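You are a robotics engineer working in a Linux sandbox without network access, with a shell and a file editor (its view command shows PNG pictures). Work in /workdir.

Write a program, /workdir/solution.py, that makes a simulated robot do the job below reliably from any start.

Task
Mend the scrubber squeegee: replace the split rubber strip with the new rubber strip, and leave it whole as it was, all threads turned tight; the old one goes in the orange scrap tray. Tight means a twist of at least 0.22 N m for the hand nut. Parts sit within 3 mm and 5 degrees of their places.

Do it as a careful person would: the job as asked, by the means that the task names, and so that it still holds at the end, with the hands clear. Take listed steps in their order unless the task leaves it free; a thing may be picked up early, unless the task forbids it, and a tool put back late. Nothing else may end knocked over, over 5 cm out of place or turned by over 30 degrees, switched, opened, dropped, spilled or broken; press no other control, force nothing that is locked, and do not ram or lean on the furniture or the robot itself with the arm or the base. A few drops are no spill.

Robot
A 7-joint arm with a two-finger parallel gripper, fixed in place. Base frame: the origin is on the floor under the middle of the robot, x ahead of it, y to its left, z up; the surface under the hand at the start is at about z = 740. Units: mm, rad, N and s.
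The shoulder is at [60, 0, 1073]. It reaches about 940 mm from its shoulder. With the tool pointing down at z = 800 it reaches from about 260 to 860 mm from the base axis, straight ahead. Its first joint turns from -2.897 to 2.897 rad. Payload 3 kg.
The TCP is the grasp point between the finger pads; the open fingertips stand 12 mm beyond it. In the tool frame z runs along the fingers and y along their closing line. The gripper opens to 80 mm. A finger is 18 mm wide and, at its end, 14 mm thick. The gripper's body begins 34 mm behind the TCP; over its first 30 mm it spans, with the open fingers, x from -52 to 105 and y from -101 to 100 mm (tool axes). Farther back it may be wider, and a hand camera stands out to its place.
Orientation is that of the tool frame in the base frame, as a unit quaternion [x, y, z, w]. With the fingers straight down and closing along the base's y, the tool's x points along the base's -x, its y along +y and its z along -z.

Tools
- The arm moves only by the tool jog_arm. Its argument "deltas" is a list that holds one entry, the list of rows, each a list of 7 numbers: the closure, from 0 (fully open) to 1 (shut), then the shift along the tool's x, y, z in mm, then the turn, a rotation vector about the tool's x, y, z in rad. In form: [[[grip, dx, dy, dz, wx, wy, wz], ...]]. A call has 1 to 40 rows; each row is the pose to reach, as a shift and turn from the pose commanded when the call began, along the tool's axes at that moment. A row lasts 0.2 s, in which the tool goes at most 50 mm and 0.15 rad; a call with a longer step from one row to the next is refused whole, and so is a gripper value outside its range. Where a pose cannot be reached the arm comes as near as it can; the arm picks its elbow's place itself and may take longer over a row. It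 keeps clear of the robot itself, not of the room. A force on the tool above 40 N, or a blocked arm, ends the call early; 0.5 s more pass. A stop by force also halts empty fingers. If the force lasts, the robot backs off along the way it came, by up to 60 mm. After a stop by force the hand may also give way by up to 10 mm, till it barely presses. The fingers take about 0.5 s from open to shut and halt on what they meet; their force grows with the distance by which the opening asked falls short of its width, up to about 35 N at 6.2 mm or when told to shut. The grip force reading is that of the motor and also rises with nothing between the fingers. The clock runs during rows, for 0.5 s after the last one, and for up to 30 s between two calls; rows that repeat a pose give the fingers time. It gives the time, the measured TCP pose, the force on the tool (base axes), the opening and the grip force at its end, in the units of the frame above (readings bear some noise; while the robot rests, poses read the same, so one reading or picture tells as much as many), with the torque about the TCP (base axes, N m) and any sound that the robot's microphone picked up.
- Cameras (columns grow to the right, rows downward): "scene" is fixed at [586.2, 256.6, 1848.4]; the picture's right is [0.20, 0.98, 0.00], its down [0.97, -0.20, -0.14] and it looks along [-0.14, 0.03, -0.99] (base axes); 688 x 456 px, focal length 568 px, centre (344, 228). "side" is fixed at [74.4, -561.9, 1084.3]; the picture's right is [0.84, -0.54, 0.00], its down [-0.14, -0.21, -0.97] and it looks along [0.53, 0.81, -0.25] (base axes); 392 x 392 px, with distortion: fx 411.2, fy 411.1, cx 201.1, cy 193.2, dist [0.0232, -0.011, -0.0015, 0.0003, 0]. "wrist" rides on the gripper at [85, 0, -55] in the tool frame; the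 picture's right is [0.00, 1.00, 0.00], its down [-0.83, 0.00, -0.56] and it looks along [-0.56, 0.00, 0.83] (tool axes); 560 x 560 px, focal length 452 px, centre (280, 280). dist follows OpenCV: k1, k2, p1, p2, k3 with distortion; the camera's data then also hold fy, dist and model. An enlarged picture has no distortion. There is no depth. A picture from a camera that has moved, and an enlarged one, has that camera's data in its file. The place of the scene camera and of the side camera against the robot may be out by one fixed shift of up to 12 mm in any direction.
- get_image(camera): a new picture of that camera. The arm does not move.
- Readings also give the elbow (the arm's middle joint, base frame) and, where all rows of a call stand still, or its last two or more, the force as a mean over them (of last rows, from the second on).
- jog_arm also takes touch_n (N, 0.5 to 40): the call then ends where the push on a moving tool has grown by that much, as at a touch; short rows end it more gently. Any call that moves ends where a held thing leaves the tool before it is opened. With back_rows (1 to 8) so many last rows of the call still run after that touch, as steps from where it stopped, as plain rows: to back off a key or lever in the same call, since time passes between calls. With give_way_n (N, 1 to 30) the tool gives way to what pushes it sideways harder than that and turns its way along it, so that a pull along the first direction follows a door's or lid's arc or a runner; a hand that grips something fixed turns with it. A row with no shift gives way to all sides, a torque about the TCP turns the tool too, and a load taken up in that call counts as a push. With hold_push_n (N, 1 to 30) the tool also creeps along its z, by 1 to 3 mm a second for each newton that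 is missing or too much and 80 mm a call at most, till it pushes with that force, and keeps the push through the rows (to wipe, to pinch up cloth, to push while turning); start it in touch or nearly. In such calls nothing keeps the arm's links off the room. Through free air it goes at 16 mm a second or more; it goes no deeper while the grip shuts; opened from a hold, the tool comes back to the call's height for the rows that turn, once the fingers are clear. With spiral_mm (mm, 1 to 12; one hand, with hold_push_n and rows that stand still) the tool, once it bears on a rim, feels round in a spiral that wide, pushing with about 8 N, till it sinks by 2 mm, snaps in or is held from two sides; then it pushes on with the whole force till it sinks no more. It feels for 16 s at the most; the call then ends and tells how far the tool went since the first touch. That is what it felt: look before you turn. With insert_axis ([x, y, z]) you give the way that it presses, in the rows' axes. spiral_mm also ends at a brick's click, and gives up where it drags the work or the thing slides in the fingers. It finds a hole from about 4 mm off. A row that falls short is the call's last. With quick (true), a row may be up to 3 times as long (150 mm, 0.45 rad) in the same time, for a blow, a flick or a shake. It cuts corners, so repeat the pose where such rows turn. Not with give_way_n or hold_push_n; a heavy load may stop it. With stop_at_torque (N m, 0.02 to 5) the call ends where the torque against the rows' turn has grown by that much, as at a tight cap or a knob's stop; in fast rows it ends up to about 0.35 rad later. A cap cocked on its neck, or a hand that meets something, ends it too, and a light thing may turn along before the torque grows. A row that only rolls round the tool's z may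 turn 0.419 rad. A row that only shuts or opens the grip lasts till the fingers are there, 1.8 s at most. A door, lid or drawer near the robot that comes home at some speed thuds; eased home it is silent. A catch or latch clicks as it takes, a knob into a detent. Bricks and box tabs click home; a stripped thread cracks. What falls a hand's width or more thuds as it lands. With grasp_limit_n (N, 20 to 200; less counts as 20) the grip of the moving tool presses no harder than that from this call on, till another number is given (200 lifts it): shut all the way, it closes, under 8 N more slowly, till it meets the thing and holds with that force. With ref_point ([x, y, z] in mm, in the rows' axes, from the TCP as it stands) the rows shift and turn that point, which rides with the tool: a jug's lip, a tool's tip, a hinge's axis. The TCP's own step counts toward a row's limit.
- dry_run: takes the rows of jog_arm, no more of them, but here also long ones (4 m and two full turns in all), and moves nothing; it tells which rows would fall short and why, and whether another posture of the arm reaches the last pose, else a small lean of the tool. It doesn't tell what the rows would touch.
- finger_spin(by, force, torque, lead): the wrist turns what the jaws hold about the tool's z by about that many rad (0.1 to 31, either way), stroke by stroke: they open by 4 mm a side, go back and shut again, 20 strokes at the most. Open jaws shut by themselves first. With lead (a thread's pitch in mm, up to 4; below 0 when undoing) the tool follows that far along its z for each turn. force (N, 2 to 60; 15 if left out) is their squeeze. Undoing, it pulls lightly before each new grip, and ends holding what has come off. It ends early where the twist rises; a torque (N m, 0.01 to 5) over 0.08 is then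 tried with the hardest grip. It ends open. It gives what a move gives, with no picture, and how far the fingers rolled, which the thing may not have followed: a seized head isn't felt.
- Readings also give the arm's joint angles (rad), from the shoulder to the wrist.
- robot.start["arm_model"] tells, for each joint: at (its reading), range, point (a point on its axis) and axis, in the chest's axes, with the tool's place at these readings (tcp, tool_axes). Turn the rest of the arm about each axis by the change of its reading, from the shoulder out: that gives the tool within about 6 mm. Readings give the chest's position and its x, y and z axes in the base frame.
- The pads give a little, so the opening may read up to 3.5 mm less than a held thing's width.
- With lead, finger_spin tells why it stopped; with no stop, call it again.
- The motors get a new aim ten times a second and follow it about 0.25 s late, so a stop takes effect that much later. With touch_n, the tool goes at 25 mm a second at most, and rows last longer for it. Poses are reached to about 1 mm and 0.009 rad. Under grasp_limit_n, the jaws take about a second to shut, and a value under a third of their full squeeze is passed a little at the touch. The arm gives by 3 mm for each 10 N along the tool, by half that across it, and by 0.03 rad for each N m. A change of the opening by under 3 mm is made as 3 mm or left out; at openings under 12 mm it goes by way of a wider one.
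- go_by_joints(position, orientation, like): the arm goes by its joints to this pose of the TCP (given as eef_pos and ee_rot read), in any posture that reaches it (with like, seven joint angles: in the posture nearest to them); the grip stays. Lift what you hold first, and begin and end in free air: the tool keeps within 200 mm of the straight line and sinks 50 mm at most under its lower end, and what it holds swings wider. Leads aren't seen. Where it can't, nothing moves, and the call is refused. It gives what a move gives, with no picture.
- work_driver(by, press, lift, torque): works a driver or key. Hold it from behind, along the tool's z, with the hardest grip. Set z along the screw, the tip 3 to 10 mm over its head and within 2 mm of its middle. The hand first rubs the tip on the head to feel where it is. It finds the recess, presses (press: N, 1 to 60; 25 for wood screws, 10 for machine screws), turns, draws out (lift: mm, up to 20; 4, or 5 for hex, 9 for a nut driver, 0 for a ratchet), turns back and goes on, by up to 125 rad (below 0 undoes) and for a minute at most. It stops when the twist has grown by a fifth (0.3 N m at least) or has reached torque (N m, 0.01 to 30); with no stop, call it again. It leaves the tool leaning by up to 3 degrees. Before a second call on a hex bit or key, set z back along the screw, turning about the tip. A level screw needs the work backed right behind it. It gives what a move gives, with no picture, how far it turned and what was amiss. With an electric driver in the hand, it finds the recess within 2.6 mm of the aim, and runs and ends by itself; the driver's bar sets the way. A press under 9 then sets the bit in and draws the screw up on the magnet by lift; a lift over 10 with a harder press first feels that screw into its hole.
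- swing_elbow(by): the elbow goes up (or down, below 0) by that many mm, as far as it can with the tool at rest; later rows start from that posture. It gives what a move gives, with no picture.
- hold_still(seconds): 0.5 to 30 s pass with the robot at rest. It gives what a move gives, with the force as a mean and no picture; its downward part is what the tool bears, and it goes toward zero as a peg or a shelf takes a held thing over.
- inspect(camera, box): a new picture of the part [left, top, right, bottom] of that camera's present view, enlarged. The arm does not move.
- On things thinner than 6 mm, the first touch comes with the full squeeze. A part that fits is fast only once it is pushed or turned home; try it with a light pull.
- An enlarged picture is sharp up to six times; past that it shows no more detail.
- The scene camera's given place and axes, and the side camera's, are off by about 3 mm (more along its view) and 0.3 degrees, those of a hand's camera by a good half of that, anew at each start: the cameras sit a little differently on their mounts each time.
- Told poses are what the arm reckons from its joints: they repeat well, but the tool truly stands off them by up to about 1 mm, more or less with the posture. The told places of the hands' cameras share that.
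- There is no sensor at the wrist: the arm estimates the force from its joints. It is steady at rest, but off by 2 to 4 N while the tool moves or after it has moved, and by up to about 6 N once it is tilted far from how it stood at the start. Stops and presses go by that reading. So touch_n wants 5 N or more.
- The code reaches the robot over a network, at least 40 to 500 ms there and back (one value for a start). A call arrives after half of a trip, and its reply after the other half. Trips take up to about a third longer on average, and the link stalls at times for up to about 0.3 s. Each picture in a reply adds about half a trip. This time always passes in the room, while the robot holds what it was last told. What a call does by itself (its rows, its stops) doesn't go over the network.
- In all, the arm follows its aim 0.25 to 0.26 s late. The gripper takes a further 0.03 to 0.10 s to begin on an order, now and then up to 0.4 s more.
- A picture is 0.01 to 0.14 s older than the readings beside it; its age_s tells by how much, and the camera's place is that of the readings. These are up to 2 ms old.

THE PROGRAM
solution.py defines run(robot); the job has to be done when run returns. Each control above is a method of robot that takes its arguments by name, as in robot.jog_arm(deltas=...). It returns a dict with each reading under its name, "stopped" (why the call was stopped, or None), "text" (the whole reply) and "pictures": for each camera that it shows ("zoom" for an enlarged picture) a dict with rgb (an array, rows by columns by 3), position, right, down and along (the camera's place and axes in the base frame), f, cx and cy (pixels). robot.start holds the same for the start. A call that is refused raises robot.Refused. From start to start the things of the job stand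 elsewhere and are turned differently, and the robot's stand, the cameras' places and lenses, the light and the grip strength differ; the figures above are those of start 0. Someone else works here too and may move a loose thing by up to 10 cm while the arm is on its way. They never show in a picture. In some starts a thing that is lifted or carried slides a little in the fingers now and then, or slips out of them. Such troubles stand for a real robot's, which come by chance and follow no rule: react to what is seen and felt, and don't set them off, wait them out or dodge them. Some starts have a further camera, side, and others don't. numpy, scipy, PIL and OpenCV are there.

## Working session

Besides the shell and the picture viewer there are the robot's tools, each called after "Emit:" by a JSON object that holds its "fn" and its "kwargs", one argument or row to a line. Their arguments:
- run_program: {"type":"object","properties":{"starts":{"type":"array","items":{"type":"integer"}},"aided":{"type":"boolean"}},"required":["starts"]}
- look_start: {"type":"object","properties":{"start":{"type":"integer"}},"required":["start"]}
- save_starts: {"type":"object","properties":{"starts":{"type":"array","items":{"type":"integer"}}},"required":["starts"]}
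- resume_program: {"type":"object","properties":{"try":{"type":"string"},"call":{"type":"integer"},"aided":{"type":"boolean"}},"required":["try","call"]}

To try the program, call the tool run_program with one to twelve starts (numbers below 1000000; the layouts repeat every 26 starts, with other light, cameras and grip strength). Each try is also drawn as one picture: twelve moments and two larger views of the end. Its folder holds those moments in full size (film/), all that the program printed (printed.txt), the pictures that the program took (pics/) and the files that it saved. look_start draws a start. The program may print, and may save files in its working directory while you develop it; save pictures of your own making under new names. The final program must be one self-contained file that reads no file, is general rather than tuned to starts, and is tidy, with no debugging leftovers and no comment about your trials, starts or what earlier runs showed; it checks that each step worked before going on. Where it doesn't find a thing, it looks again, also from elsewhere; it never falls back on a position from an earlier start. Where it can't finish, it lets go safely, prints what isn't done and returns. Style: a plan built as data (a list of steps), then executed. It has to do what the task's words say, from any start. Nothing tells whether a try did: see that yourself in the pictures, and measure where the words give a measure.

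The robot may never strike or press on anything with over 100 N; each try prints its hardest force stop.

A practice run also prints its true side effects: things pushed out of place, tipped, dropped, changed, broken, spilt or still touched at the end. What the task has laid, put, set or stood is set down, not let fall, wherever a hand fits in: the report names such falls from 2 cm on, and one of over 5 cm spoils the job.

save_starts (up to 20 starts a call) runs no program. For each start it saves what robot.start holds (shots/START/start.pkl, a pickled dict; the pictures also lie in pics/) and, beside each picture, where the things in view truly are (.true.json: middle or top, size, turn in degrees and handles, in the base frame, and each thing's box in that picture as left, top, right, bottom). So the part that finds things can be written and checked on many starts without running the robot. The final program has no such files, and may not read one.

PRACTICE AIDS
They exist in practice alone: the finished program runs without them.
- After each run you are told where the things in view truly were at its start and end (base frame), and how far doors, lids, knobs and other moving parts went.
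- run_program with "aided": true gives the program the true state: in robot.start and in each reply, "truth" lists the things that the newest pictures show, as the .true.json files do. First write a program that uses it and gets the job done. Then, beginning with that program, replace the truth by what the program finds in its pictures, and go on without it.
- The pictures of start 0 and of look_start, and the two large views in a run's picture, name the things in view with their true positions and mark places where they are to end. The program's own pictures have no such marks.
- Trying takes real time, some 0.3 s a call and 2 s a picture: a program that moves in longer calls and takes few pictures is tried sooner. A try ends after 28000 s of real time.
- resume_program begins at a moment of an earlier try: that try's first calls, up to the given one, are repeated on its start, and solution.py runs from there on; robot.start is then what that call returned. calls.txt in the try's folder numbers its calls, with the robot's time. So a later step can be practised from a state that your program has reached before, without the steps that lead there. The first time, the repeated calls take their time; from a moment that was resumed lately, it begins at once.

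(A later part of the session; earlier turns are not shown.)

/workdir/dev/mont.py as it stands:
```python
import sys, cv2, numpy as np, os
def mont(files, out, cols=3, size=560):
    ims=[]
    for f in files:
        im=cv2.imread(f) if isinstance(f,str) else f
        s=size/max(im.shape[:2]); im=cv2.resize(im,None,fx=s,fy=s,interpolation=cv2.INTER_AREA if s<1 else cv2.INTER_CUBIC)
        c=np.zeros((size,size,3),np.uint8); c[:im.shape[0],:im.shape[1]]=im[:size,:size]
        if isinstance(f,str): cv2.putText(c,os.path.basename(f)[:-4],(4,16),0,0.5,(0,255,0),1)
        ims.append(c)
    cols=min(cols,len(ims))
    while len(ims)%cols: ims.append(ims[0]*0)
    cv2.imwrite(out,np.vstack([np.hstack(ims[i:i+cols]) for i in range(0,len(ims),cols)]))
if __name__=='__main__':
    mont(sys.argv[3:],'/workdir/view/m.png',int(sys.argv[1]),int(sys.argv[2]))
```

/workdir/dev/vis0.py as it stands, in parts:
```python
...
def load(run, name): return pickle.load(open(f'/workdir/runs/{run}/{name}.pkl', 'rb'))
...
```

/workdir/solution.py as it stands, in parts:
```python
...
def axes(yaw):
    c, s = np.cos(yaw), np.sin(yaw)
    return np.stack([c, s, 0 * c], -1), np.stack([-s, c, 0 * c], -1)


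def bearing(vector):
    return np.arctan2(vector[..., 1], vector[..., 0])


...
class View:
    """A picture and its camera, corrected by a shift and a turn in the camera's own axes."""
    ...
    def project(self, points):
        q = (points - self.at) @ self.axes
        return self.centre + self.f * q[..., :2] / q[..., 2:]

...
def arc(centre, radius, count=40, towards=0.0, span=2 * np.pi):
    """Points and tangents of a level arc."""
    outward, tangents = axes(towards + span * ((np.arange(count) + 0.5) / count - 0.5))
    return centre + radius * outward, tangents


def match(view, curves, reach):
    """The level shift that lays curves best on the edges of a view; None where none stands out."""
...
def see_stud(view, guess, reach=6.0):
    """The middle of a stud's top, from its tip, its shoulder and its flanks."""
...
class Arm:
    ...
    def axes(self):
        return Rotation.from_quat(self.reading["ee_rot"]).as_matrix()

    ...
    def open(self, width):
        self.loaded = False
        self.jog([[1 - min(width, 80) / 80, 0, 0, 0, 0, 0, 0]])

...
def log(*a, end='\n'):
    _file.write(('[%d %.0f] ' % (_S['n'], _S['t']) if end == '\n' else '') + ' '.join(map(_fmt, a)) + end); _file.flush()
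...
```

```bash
                            R = Rotation.from_quat(r['ee_rot']).as_matrix(); q = np.r_[(p[:3] - r['eef_pos']) @ R, p[4]]
                            if _S.get('q') is None or _S['q'][0] != nm or np.abs(q - _S['q'][1]).max() > 2.2: log('    T in hand', nm, q); _S['q'] = (nm, q)
                        continue
                    d = [np.linalg.norm(p[:3] - o[:3]) + (0 if 'nut' in nm else 2 * abs((p[3] - o[3] + 90) % 180 - 90)) + abs(p[4] - o[4]) for o in old]
                    if not d or min(d) > 4.5:
                        log('    T', nm, p); old.append(p)
                        if 'nut' not in nm: del old[:-1]
            return r
        return call
_run, _init = run, Job.__init__
def _i(self, robot): _init(self, robot); _S['job'] = self
Job.__init__ = _i
def run(robot):
    try: _run(_Proxy(robot))
    except Exception: log(traceback.format_exc()); raise
    log('END')
E
cat > ../build.sh <<'E'
#!/bin/bash
cd /workdir/src
if [ "$1" = final ]; then cat a_head.py b_see.py c_fit.py d_map.py e_arm.py f_job.py | grep -v '# DEV$' > ../solution.py
else cat a_head.py b_see.py c_fit.py d_map.py e_arm.py f_job.py ../dev/tail.py > ../solution.py; fi
python -m py_compile ../solution.py && wc -l ../solution.py
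E
chmod +x ../build.sh; sed -i 's/^        if step == 0.3:$/        if step == 0.3:  # DEV/' c_fit.py; ../build.sh; cd ../dev; cat > t14.py <<'E'
import json,glob,pickle
exec(open('/workdir/solution.py').read())
for n in range(26):
    T={}
    for f in glob.glob(f'/workdir/shots/{n}/pics/*.true.json'):
        for t in json.load(open(f))['things']: T[t['name']]=t
    s=pickle.load(open(f'/workdir/shots/{n}/start.pkl','rb')); V=View(s['pictures']['scene'])
    L=Job.lookouts(None,V); a=bearing(V.on_plane(V.centre,740)-SHOULDER)
    t=T['new rubber strip']; p=Pose(level(np.array(t['centre']),759),np.radians(t['yaw'])); p=Pose(spot(p,0,7.5),p.yaw)
    try: at,turn=reachable_grip(NEW,p); g=((at-p.at)@frame(p.yaw),np.degrees(rotation_vector(upright(p.yaw).T@turn)))
    except Trouble as e: g=e
    print(n,'cam',(V.at-SHOULDER)@frame(a),[int(np.degrees(bearing(l-SHOULDER)-a)) for l in L[:4]],'start',int(np.degrees(bearing(np.array(s['eef_pos'])-SHOULDER)-a)),int(gap(np.array(s['eef_pos']),SHOULDER)),s['eef_pos'][2],g)
E
python t14.py
```

```text
1129 ../solution.py
0 cam [ 573.19 -119.1   775.4 ] [-74, 75, 52, -51] start 9 444 1058.2 (array([40. , -7.5,  5. ]), array([0., 0., 0.]))
1 cam [287.6  189.29 684.  ] [-74, 75, -51, 52] start -44 462 1013.3 (array([40. , -7.5,  5. ]), array([0., 0., 0.]))
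2 cam [196.59 241.17 671.6 ] [-74, 75, -51, 52] start 46 353 1019.7 (array([40. , -7.5,  5. ]), array([0., 0., 0.]))
3 cam [560.58 319.5  673.4 ] [26, -25, -51, 52] start -34 466 994.6 (array([40. , -7.5,  5. ]), array([0., 0., 0.]))
4 cam [315.1  276.45 786.5 ] [-74, 75, -51, -25] start 50 358 1067.9 (array([40. , -7.5,  5. ]), array([0., 0., 0.]))
5 cam [ 120.21  166.99 1053.2 ] [-74, -51, 52, -25] start 34 432 1019.0 (array([40. , -7.5,  5. ]), array([0., 0., 0.]))
6 cam [621.52  69.98 779.8 ] [-51, 52, -74, -25] start -15 522 1053.8 (array([40. , -7.5,  5. ]), array([0., 0., 0.]))
7 cam [275.57 -41.17 724.4 ] [52, -51, -74, 26] start 12 380 1077.5 (array([55. , -7.5,  5. ]), array([0., 0., 0.]))
8 cam [ 135.15  357.44 1065.6 ] [-74, 75, -51, 52] start -15 420 1050.8 (array([40. , -7.5,  5. ]), array([0., 0., 0.]))
9 cam [524.08  83.62 785.4 ] [-74, 75, 52, -51] start 47 502 1017.8 (array([40. , -7.5,  5. ]), array([0., 0., 0.]))
10 cam [244.43 134.76 766.2 ] [-74, 75, 52, -51] start 42 423 1007.4 (array([40. , -7.5,  5. ]), array([0., 0., 0.]))
11 cam [433.24 -95.13 768.3 ] [75, -74, -51, 52] start 36 526 1066.2 (array([40. , -7.5,  5. ]), array([0., 0., 0.]))
12 cam [  86.13  239.75 1021.4 ] [-74, 75, -51, -25] start 33 373 1036.3 (array([40. , -7.5,  5. ]), array([0., 0., 0.]))
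13 cam [334.   135.71 711.7 ] [-74, 75, -51, 52] start 15 424 1094.9 (array([40. , -7.5,  5. ]), array([0., 0., 0.]))
14 cam [397.76 298.62 732.2 ] [-74, 75, -51, 52] start 6 405 1095.8 (array([40. , -7.5,  5. ]), array([0., 0., 0.]))
15 cam [298.72 -33.94 654.1 ] [-74, 52, -51, 0] start 33 501 989.3 (array([40. , -7.5,  5. ]), array([0., 0., 0.]))
16 cam [265.    77.78 744.  ] [-74, 75, 52, -51] start -37 475 1084.7 (array([40. , -7.5,  5. ]), array([0., 0., 0.]))
17 cam [689.18 -23.21 751.  ] [-51, 52, -74, 75] start -45 344 1031.2 (array([40. , -7.5,  5. ]), array([0., 0., 0.]))
18 cam [578.49 -64.18 745.3 ] [-74, 75, 52, -51] start 10 386 1069.8 (array([40. , -7.5,  5. ]), array([0., 0., 0.]))
19 cam [195.96 181.   714.3 ] [-74, 75, -51, 52] start -15 473 1032.4 (array([40. , -7.5,  5. ]), array([0., 0., 0.]))
20 cam [373.18 313.82 759.7 ] [-51, 52, -74, 75] start -9 338 1064.3 (array([40. , -7.5,  5. ]), array([0., 0., 0.]))
21 cam [ 159.56  277.33 1080.5 ] [-74, 75, -51, 52] start 32 476 1090.6 (array([40. , -7.5,  5. ]), array([0., 0., 0.]))
22 cam [333.24  65.94 758.3 ] [52, -51, -74, 75] start 33 354 1074.3 (array([90. , -7.5,  5. ]), array([  0., -10.,   0.]))
23 cam [ 681.19 -257.5   710.9 ] [-51, 52, -74, 26] start 10 532 1084.3 (array([40. , -7.5,  5. ]), array([0., 0., 0.]))
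24 cam [779.24 -48.48 742.1 ] [0, -25, 26, -51] start -38 467 992.8 (array([90. , -7.5,  0.5]), array([-15., -10.,  -0.]))
25 cam [201.19 113.33 737.7 ] [-74, -51, 52, 0] start 20 433 999.8 (array([55. , -7.5,  5. ]), array([-0., -5.,  0.]))
```

Emit:
{"fn": "run_program", "kwargs": {
  "starts": [0],
  "aided": true
}}

```text
start 0: the program ran to its end; ended at 478 s after 225 calls; force stops 0; side effects: new strip is still touched; picture: runs/015_start0/film.png
truly, at the start (base frame, mm): scrubber squeegee middle [533.0, 234.0, 771.0], turned -86.0 degrees; new rubber strip middle [486.0, 626.0, 756.0], turned -177.0 degrees; clamp bar middle [519.0, 233.0, 786.0], turned -86.0 degrees; hand nut middle [512.0, 332.0, 799.0], turned -86.0 degrees; hand nut middle [526.0, 133.0, 799.0], turned -86.0 degrees; split rubber strip middle [511.0, 232.0, 778.0], turned -86.0 degrees; orange scrap tray top [524.0, -58.0, 744.0], turned -96.0 degrees
truly, at the end (base frame, mm): scrubber squeegee middle [534.0, 235.0, 771.0], turned -86.0 degrees; new rubber strip middle [476.0, 211.0, 830.0], turned -86.0 degrees; clamp bar middle [406.0, 217.0, 745.0], turned -76.0 degrees; hand nut middle [423.0, 382.0, 748.0], turned -62.0 degrees; hand nut middle [360.0, 113.0, 748.0], turned 162.0 degrees; split rubber strip middle [526.0, -56.0, 746.0], turned 174.0 degrees; orange scrap tray top [524.0, -58.0, 744.0], turned -96.0 degrees; scrap tray middle [524.0, -58.0, 755.0], turned -96.0 degrees; squeegee leaflet middle [763.0, 353.0, 873.0], turned -94.0 degrees
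lay the new strip on the studs: the studs are not where they should be
lay the new strip on the studs: the studs are not where they should be
lay the new strip on the studs: there is no free spot on the table
lay the new strip on the studs: there is no free spot on the table
lay the new strip on the studs: there is no free spot on the table
letting go: there is no free spot on the table
Not done: lay the new strip on the studs; lay the clamp bar on the studs; screw the first hand nut on tight; screw the second hand nut on tight; stand clear
```

```bash
cd /workdir; cut -c1-210 runs/015_start0/log.txt
```

```text
[0 0] STEP gauge the cameras
[1 3]     T scrubber squeegee [533. 234. 771. -86. 0.]
[1 3]     T new rubber strip [ 486. 626. 756. -177. 0.]
[1 3]     T clamp bar [519. 233. 786. -86. 0.]
[1 3]     T hand nut [512. 332. 799. -86. 0.]
[1 3]     T hand nut [526. 133. 799. -86. 0.]
[1 3]     T split rubber strip [511. 232. 778. -86. 0.]
[1 3]     T orange scrap tray [524. -58. 744. -96. 0.]
[1 3]     T scrap tray [524. -58. 755. -96. 0.]
[2 3]   survey new strip [479.53 622.31 759. ] -176.29 0.96
[2 3]   survey scrap tray [521.77 -53.31 770. ] -186.03 0.95
[2 3]   survey squeegee [514.28 235.82 740. ] -85.60 0.82
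[3 9]     T squeegee leaflet [763. 353. 873. -94. 0.]
[5 11]   near first hand nut [522.95 133.12 808. ] 0.00 0.78
[14 26]     T strip rest [ 486. 626. 747. -177. 0.]
[15 26]   near second hand nut [512.61 332.53 808. ] 0.00 0.86
[23 38]   mount [-0.27 -0.55 0.87 -2.51 -0.38 2.35] [[525.72 133.25 808.04] [512.13 332.64 808.25]] 199.85 [[ 3.77 -2.86 0.04] [ 5.52 -2.88 0.25]]
[23 38] STEP take off the first hand nut
[26 46]   survey new strip [484.71 619.64 759. ] -176.29 0.96
[26 46]   survey scrap tray [525.54 -55.72 770. ] -186.03 0.95
[26 46]   survey squeegee [518.5 233.14 740. ] -85.60 0.82
[29 50]   near first hand nut [527.17 131.43 808. ] 0.00 0.87
[31 52]   nut [525.93 133.15 808. ] [525.87 133.11 808.14]
[54 113]     T hand nut [527. 133. 804. 105. 0.]
[59 123]   nut top [526.63 133.3 813.15] [525.8 132.8 810.1]
[68 150]     T in hand hand nut [-0.57 -0.08 6.7 0. ]
[69 150]   held first hand nut [-0.74 -0.06 -1.5 ] [-0.1 0.05 -0. ]
[69 150]   park [359.28 112.57 755. ] -175.60 168.33
[70 156]     T hand nut [359. 113. 834. 163. 0.]
[72 164]   set down short -0.03
[73 165]     T hand nut [360. 113. 748. 162. 0.]
[74 167] STEP take off the second hand nut
[78 172]   survey new strip [484.71 619.64 759. ] -176.29 0.96
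[78 172]   survey scrap tray [525.54 -55.72 770. ] -186.03 0.94
[78 172]   survey first hand nut [359.02 112.55 757. ] -175.60 0.86
[78 172]   survey squeegee [519.49 233.22 740. ] -85.26 0.86
[81 178]   near second hand nut [513.22 331.88 808. ] 0.00 0.86
[83 180]   nut [512.24 332.36 808. ] [512.1 332.35 808.54]
[104 239]     T hand nut [512. 333. 804. 105. 0.]
[107 242]   nut top [512.39 333.19 812.66] [512.6 332.6 810.6]
[117 270]   held second hand nut [-0.89 -0.03 -2.21] [-0.14 -0.33 0. ]
[117 270]   park [422.88 381.74 755. ] -175.26 102.42
[118 277]     T hand nut [423. 382. 834. -62. 0.]
[120 284]   set down short -0.25
[121 285]     T hand nut [423. 382. 748. -62. 0.]
[122 287] STEP take off the clamp bar
[126 293]   survey new strip [483.71 619.57 759. ] -176.29 0.96
[126 293]   survey scrap tray [525.54 -55.72 770. ] -186.03 0.94
[126 293]   survey first hand nut [359.02 112.55 757. ] -175.60 0.85
[126 293]   survey second hand nut [421.71 382.64 757. ] -175.26 0.85
[126 293]   survey squeegee [519.39 234.21 740. ] -85.60 0.90
[132 303]   studs [[512.7 333.32 802. ] [527.07 134.21 802. ]] 199.63
[137 314]     T in hand clamp bar [-40.45 0.29 8.43 0. ]
[138 314]   held clamp bar [-39.95 0.07 3.36] [ 0.06 -0.32 -0.18]
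[138 314]   park [415.39 178.07 755. ] -76.03 120.89
[142 324]   set down short 0.21
[143 325]     T clamp bar [406. 217. 745. -76. 0.]
[144 327] STEP put the split strip in the scrap tray
[148 334]   survey new strip [484.71 619.64 759. ] -175.94 0.96
[148 334]   survey scrap tray [525.54 -55.72 770. ] -186.03 0.94
[148 334]   survey first hand nut [359.1 111.55 757. ] -175.60 0.84
[148 334]   survey second hand nut [420.71 382.56 757. ] -175.26 0.84
[148 334]   survey clamp bar [406.5 218.04 750. ] -75.68 0.68
[148 334]   survey squeegee [520.84 234.85 740. ] -85.19 0.94
[153 342]   studs [[512.87 333.6 802. ] [527.06 134.34 802. ]] 199.76
[157 350]     T split rubber strip [513. 234. 779. -86. 2.]
[158 354]     T in hand split rubber strip [-40.62 0.18 6.74 2. ]
[159 354]   held split strip [-40.24 -7.74 4.56] [ 0.1 -0.04 -0.28]
[163 362]     T in hand split rubber strip [-40.14 0.15 10.3 3. ]
[164 362]   near scrap tray [525.43 -56.71 770. ] -186.03 0.96
[168 372]   set down short 2.98
[169 374]     T split rubber strip [526. -56. 746. 174. 0.]
[173 378]   near split strip [525.85 -62.29 749. ] -186.03 0.97
[173 378] STEP lay the new strip on the studs
[175 381]   survey new strip [484.71 619.64 759. ] -176.29 0.96
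[175 381]   survey scrap tray [526.53 -55.82 770. ] -186.03 0.44
[175 381]   survey first hand nut [359.1 111.55 757. ] -175.60 0.85
[175 381]   survey second hand nut [421.71 382.64 757. ] -175.26 0.85
[175 381]   survey clamp bar [405.53 217.79 750. ] -75.34 0.71
[175 381]   survey squeegee [517.89 234.83 740. ] -85.58 0.87
[178 388]   near new strip [487.7 619.84 759. ] -176.63 0.99
[181 391]   flat [487.13 619.12 759.51] [-176.44 -0.2 ]
[186 402]     T in hand new rubber strip [-39.48 0.14 8.4 0. ]
[187 402]   held new strip [-39.52 -7.68 5.4 ] [ 0.1 -0.03 0.21]
[190 409]     T in hand new rubber strip [-39.34 0.06 12.04 3. ]
[193 413]   studs [[512.69 329.68 802. ] [527.83 134.57 802. ]] 195.69
[193 413] TROUBLE <run_path>.Trouble: the studs are not where they should be < carry_out lay_on find_studs match [0.56 5.18]
[194 414]   park [451.56 470.43 755. ] -155.22 375.07
[198 426]     T in hand new rubber strip [-39.79 -0.14 9.63 0. ]
[198 426]   set down short 1.70
[199 427]     T new rubber strip [ 487. 488. 742. -155. 0.]
[204 440]   survey scrap tray [526.53 -55.82 770. ] -186.03 0.41
[204 440]   survey first hand nut [359.02 112.55 757. ] -175.60 0.83
[204 440]   survey second hand nut [420.71 382.56 757. ] -175.26 0.85
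[204 440]   survey clamp bar [406.5 218.04 750. ] -75.68 0.68
[204 440]   survey new strip [488.85 481.58 745. ] -154.87 0.93
[204 440]   survey squeegee [517.89 234.83 740. ] -85.58 0.87
[207 449]   near new strip [490.17 481.11 745. ] -155.22 0.98
[210 452]   flat [490.94 480.97 745.28] [-155.13 -0.11]
[216 464]   held new strip [-38.99 -7.53 7.82] [ 0.1 0.05 -0.03]
[221 472]   studs [[512.29 329.56 802. ] [527.65 134.49 802. ]] 195.67
[221 472] TROUBLE <run_path>.Trouble: the studs are not where they should be < carry_out lay_on find_studs match [0.52 4.59]
[222 474] TROUBLE <run_path>.Trouble: there is no free spot on the table < carry_out free_hand park free_spot match [0.52 4.59]
[223 475] TROUBLE <run_path>.Trouble: there is no free spot on the table < carry_out free_hand park free_spot match [0.52 4.59]
[224 476] TROUBLE <run_path>.Trouble: there is no free spot on the table < carry_out free_hand park free_spot match [0.52 4.59]
[225 477] END
```

```bash
cd /workdir/runs/015_start0; ls pics | grep png | tr '\n' ' '; cd /workdir; python dev/mont.py 4 400 runs/015_start0/pics/{159,164,173,187,191,193,216,219}_wrist.png 2>&1 | tail -1
```

```text
000_scene.png 000_side.png 000_wrist.png 002_scene.png 006_wrist.png 008_wrist.png 011_wrist.png 013_wrist.png 016_wrist.png 018_wrist.png 020_wrist.png 023_wrist.png 025_wrist.png 028_wrist.png 032_scene.png 035_wrist.png 038_wrist.png 075_wrist.png 077_wrist.png 090_wrist.png 101_scene.png 104_wrist.png 106_wrist.png 133_wrist.png 136_wrist.png 147_wrist.png 158_scene.png 161_wrist.png 164_wrist.png 171_wrist.png 182_scene.png 185_wrist.png 187_wrist.png 194_wrist.png 199_wrist.png 209_wrist.png 211_scene.png 214_wrist.png 217_wrist.png 224_wrist.png 228_wrist.png 230_wrist.png 242_scene.png 245_wrist.png 248_wrist.png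 255_wrist.png 258_wrist.png 260_wrist.png AttributeError: 'NoneType' object has no attribute 'shape'
```

View /workdir/runs/015_start0/film.png

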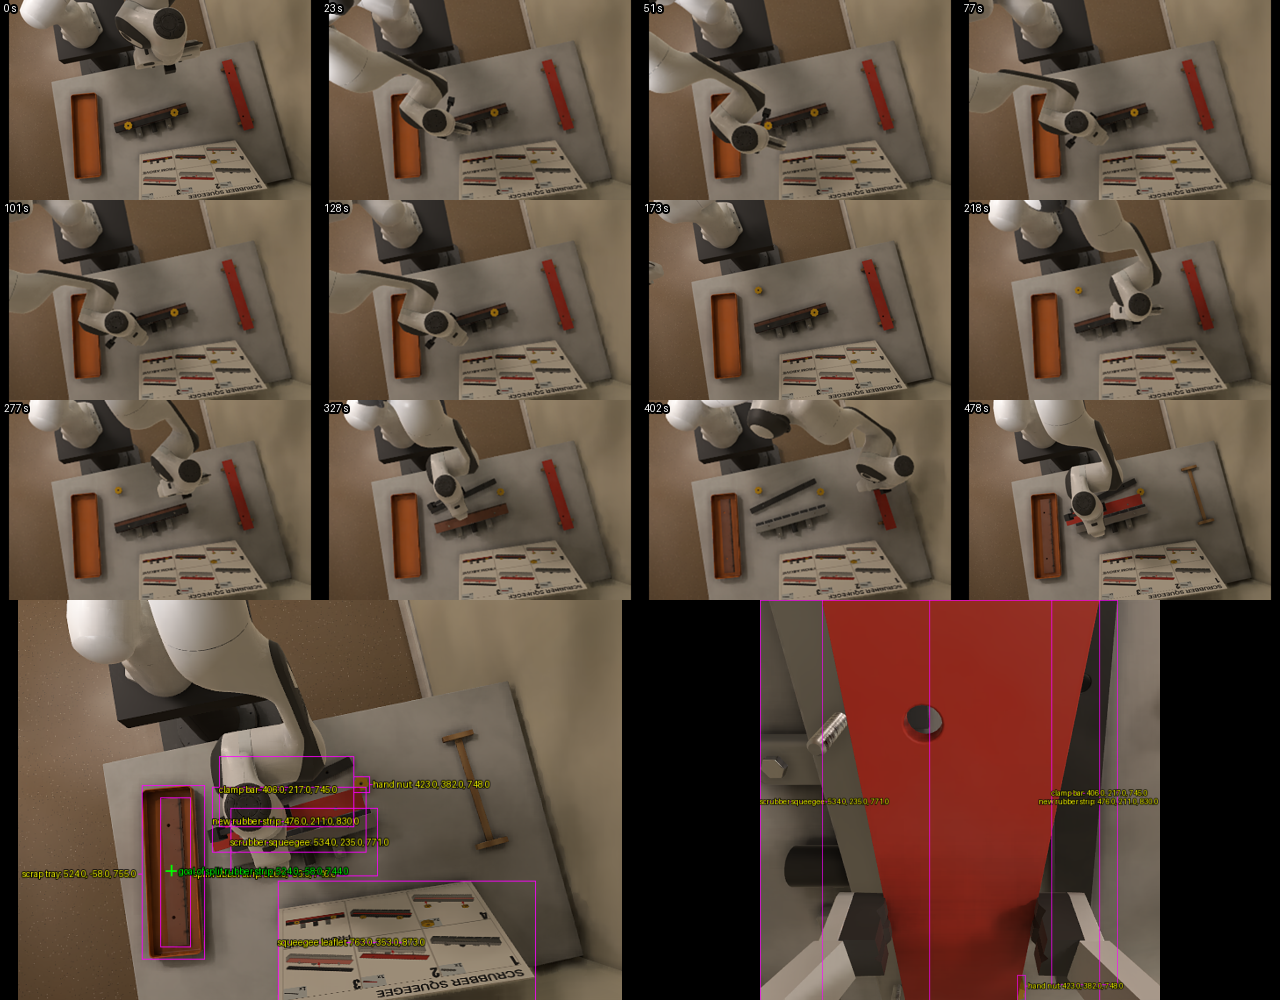

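```bash
cd /workdir; python dev/mont.py 4 400 runs/015_start0/pics/{194,199,224,228,230,255,258,260}_wrist.png; sed -n '195,232p' runs/015_start0/calls.txt | tr '\n' ';'
```

```text
195 417.2 s jog_arm;196 419.3 s jog_arm;197 420.5 s jog_arm;198 425.9 s jog_arm;199 427.1 s jog_arm;200 428.8 s jog_arm;201 430.0 s jog_arm;202 435.3 s jog_arm;203 440.3 s jog_arm;204 440.6 s get_image;205 444.0 s jog_arm;206 449.4 s jog_arm;207 449.7 s get_image;208 451.2 s jog_arm;209 452.3 s jog_arm;210 452.6 s get_image;211 454.1 s jog_arm;212 455.1 s jog_arm;213 458.2 s jog_arm;214 459.9 s jog_arm;215 464.0 s jog_arm;216 464.3 s get_image;217 466.0 s jog_arm;218 469.3 s jog_arm;219 469.6 s get_image;220 472.5 s jog_arm;221 472.8 s get_image;222 474.1 s jog_arm;223 475.2 s jog_arm;224 476.3 s jog_arm;225 477.4 s jog_arm;
```

View /workdir/view/m.png

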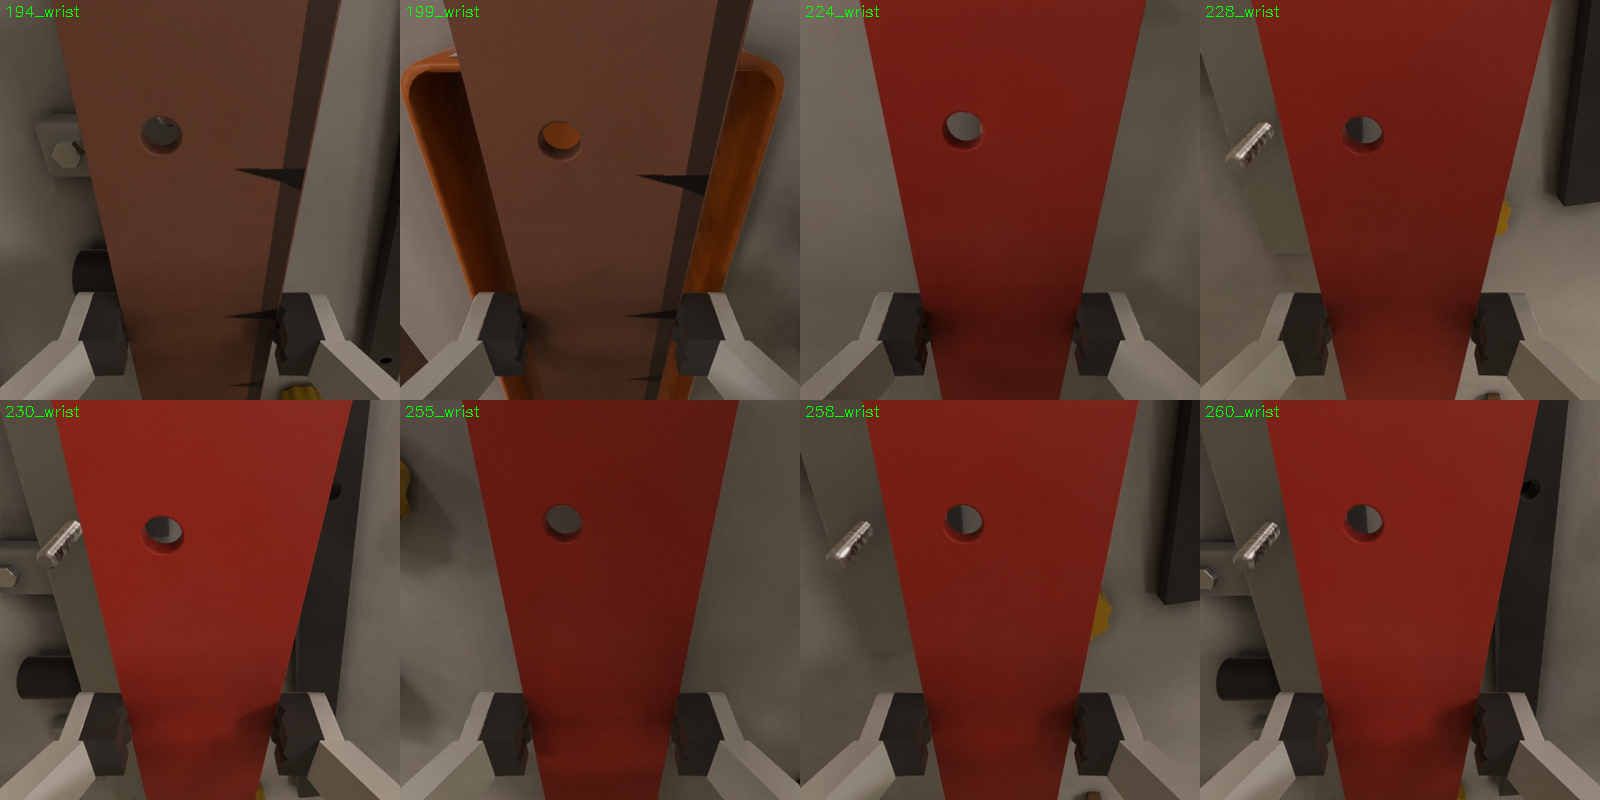

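```bash
cd /workdir/dev; cat > lib.py <<'E'
import json,glob,pickle,os,sys,time
os.chdir('/tmp')
exec(open('/workdir/solution.py').read())
sys.path.insert(0,'/workdir/dev')
from mont import mont
def rundir(r): return glob.glob(f'/workdir/runs/{r:03d}_*')[0]
def mount_of(r):
    for l in open(rundir(r)+'/log.txt'):
        if ' mount ' in l: m=np.array(l.split('mount [')[1].split(']')[0].split(),float)/[1,1,1,1e3,1e3,1e3]
    return m
def pic(r,n,m=None):
    f=glob.glob(f'{rundir(r)}/pics/{n:03d}_*.png')[0]; p=json.load(open(f[:-3]+'json')); p['rgb']=cv2.imread(f)[:,:,::-1].copy()
    w='wrist' in f
    return View(p,(mount_of(r) if m is None else m) if w else np.zeros(6),w)
def zoom(V,P,pts=(),half=50,k=4):
    c=np.rint(V.project(P)).astype(int); im=cv2.warpAffine(V.rgb[:,:,::-1],np.array([[k,0,k*(half-c[0])],[0,k,k*(half-c[1])]],float),(2*half*k,)*2,flags=cv2.INTER_CUBIC)
    im=np.clip(im*1.3,0,255).astype(np.uint8)
    for q in pts: cv2.circle(im,tuple(np.rint((V.project(q)-c+half)*k).astype(int).tolist()),1,(0,255,0),-1)
    return im
def show(ims,cols=4,size=400): mont(ims,'/workdir/view/m.png',cols,size)
E
cat > t15.py <<'E'
exec(open('/workdir/dev/lib.py').read())
ims=[]
def model(view,guess,length):
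    away=bearing(guess-view.at); n=int(length*1.2)
    depths=np.linspace(1.5,length,n)[:,None]
    fl=[(guess+side*axes(away)[1]-depths*Z,np.tile(Z,(n,1))) for side in(-3,3)]
    return [arc(guess,2.0,20),arc(guess-Z,3.0,30,away,np.pi),arc(guess-length*Z,3.0,20,away+np.pi,np.pi),*fl]
for n,S,L in ((228,[512.9,333.6,802],26),(230,[527.1,134.3,802],26),(258,[512.9,333.6,802],26),(260,[527.1,134.3,802],26),(185,[512.9,333.6,802],21),(187,[527.1,134.3,802],21),(161,[512.7,333.3,802],11),(164,[527.1,134.3,802],11)):
    V=pic(15,n); S=np.array(S,float); P=see_stud(V,S,12); a=match.last
    Q=S+match(V,model(V,S,L),12); print(n,P-S,np.array(a),Q-S,np.array(match.last))
    ims.append(zoom(V,S-10*Z,np.vstack([c[0] for c in model(V,Q,L)])[::2]))
show(ims)
E
python t15.py
```

```text
228 [-7.58 -3.08  0.  ] [0.47 6.35] [0.26 0.34 0.  ] [0.63 6.15]
230 [0.74 0.26 0.  ] [0.57 5.17] [0.78 0.3  0.  ] [0.73 6.17]
258 [-0.64 -4.2   0.  ] [0.46 5.71] [0.38 0.26 0.  ] [0.54 5.08]
260 [0.56 0.18 0.  ] [0.51 4.43] [0.6 0.3 0. ] [0.7  5.49]
185 [-0.04  0.    0.  ] [0.87 9.86] [-0.08 -0.22  0.  ] [ 1.17 10.95]
187 [-0.08  0.08  0.  ] [ 0.82 10.09] [-0.08 -0.08  0.  ] [ 1.14 10.49]
161 [0.04 0.   0.  ] [ 1.15 11.34] [ 0.   -0.04  0.  ] [ 1.29 11.86]
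164 [-0.04 -0.08  0.  ] [ 1.13 11.57] [-0.04 -0.14  0.  ] [ 1.27 11.68]
```

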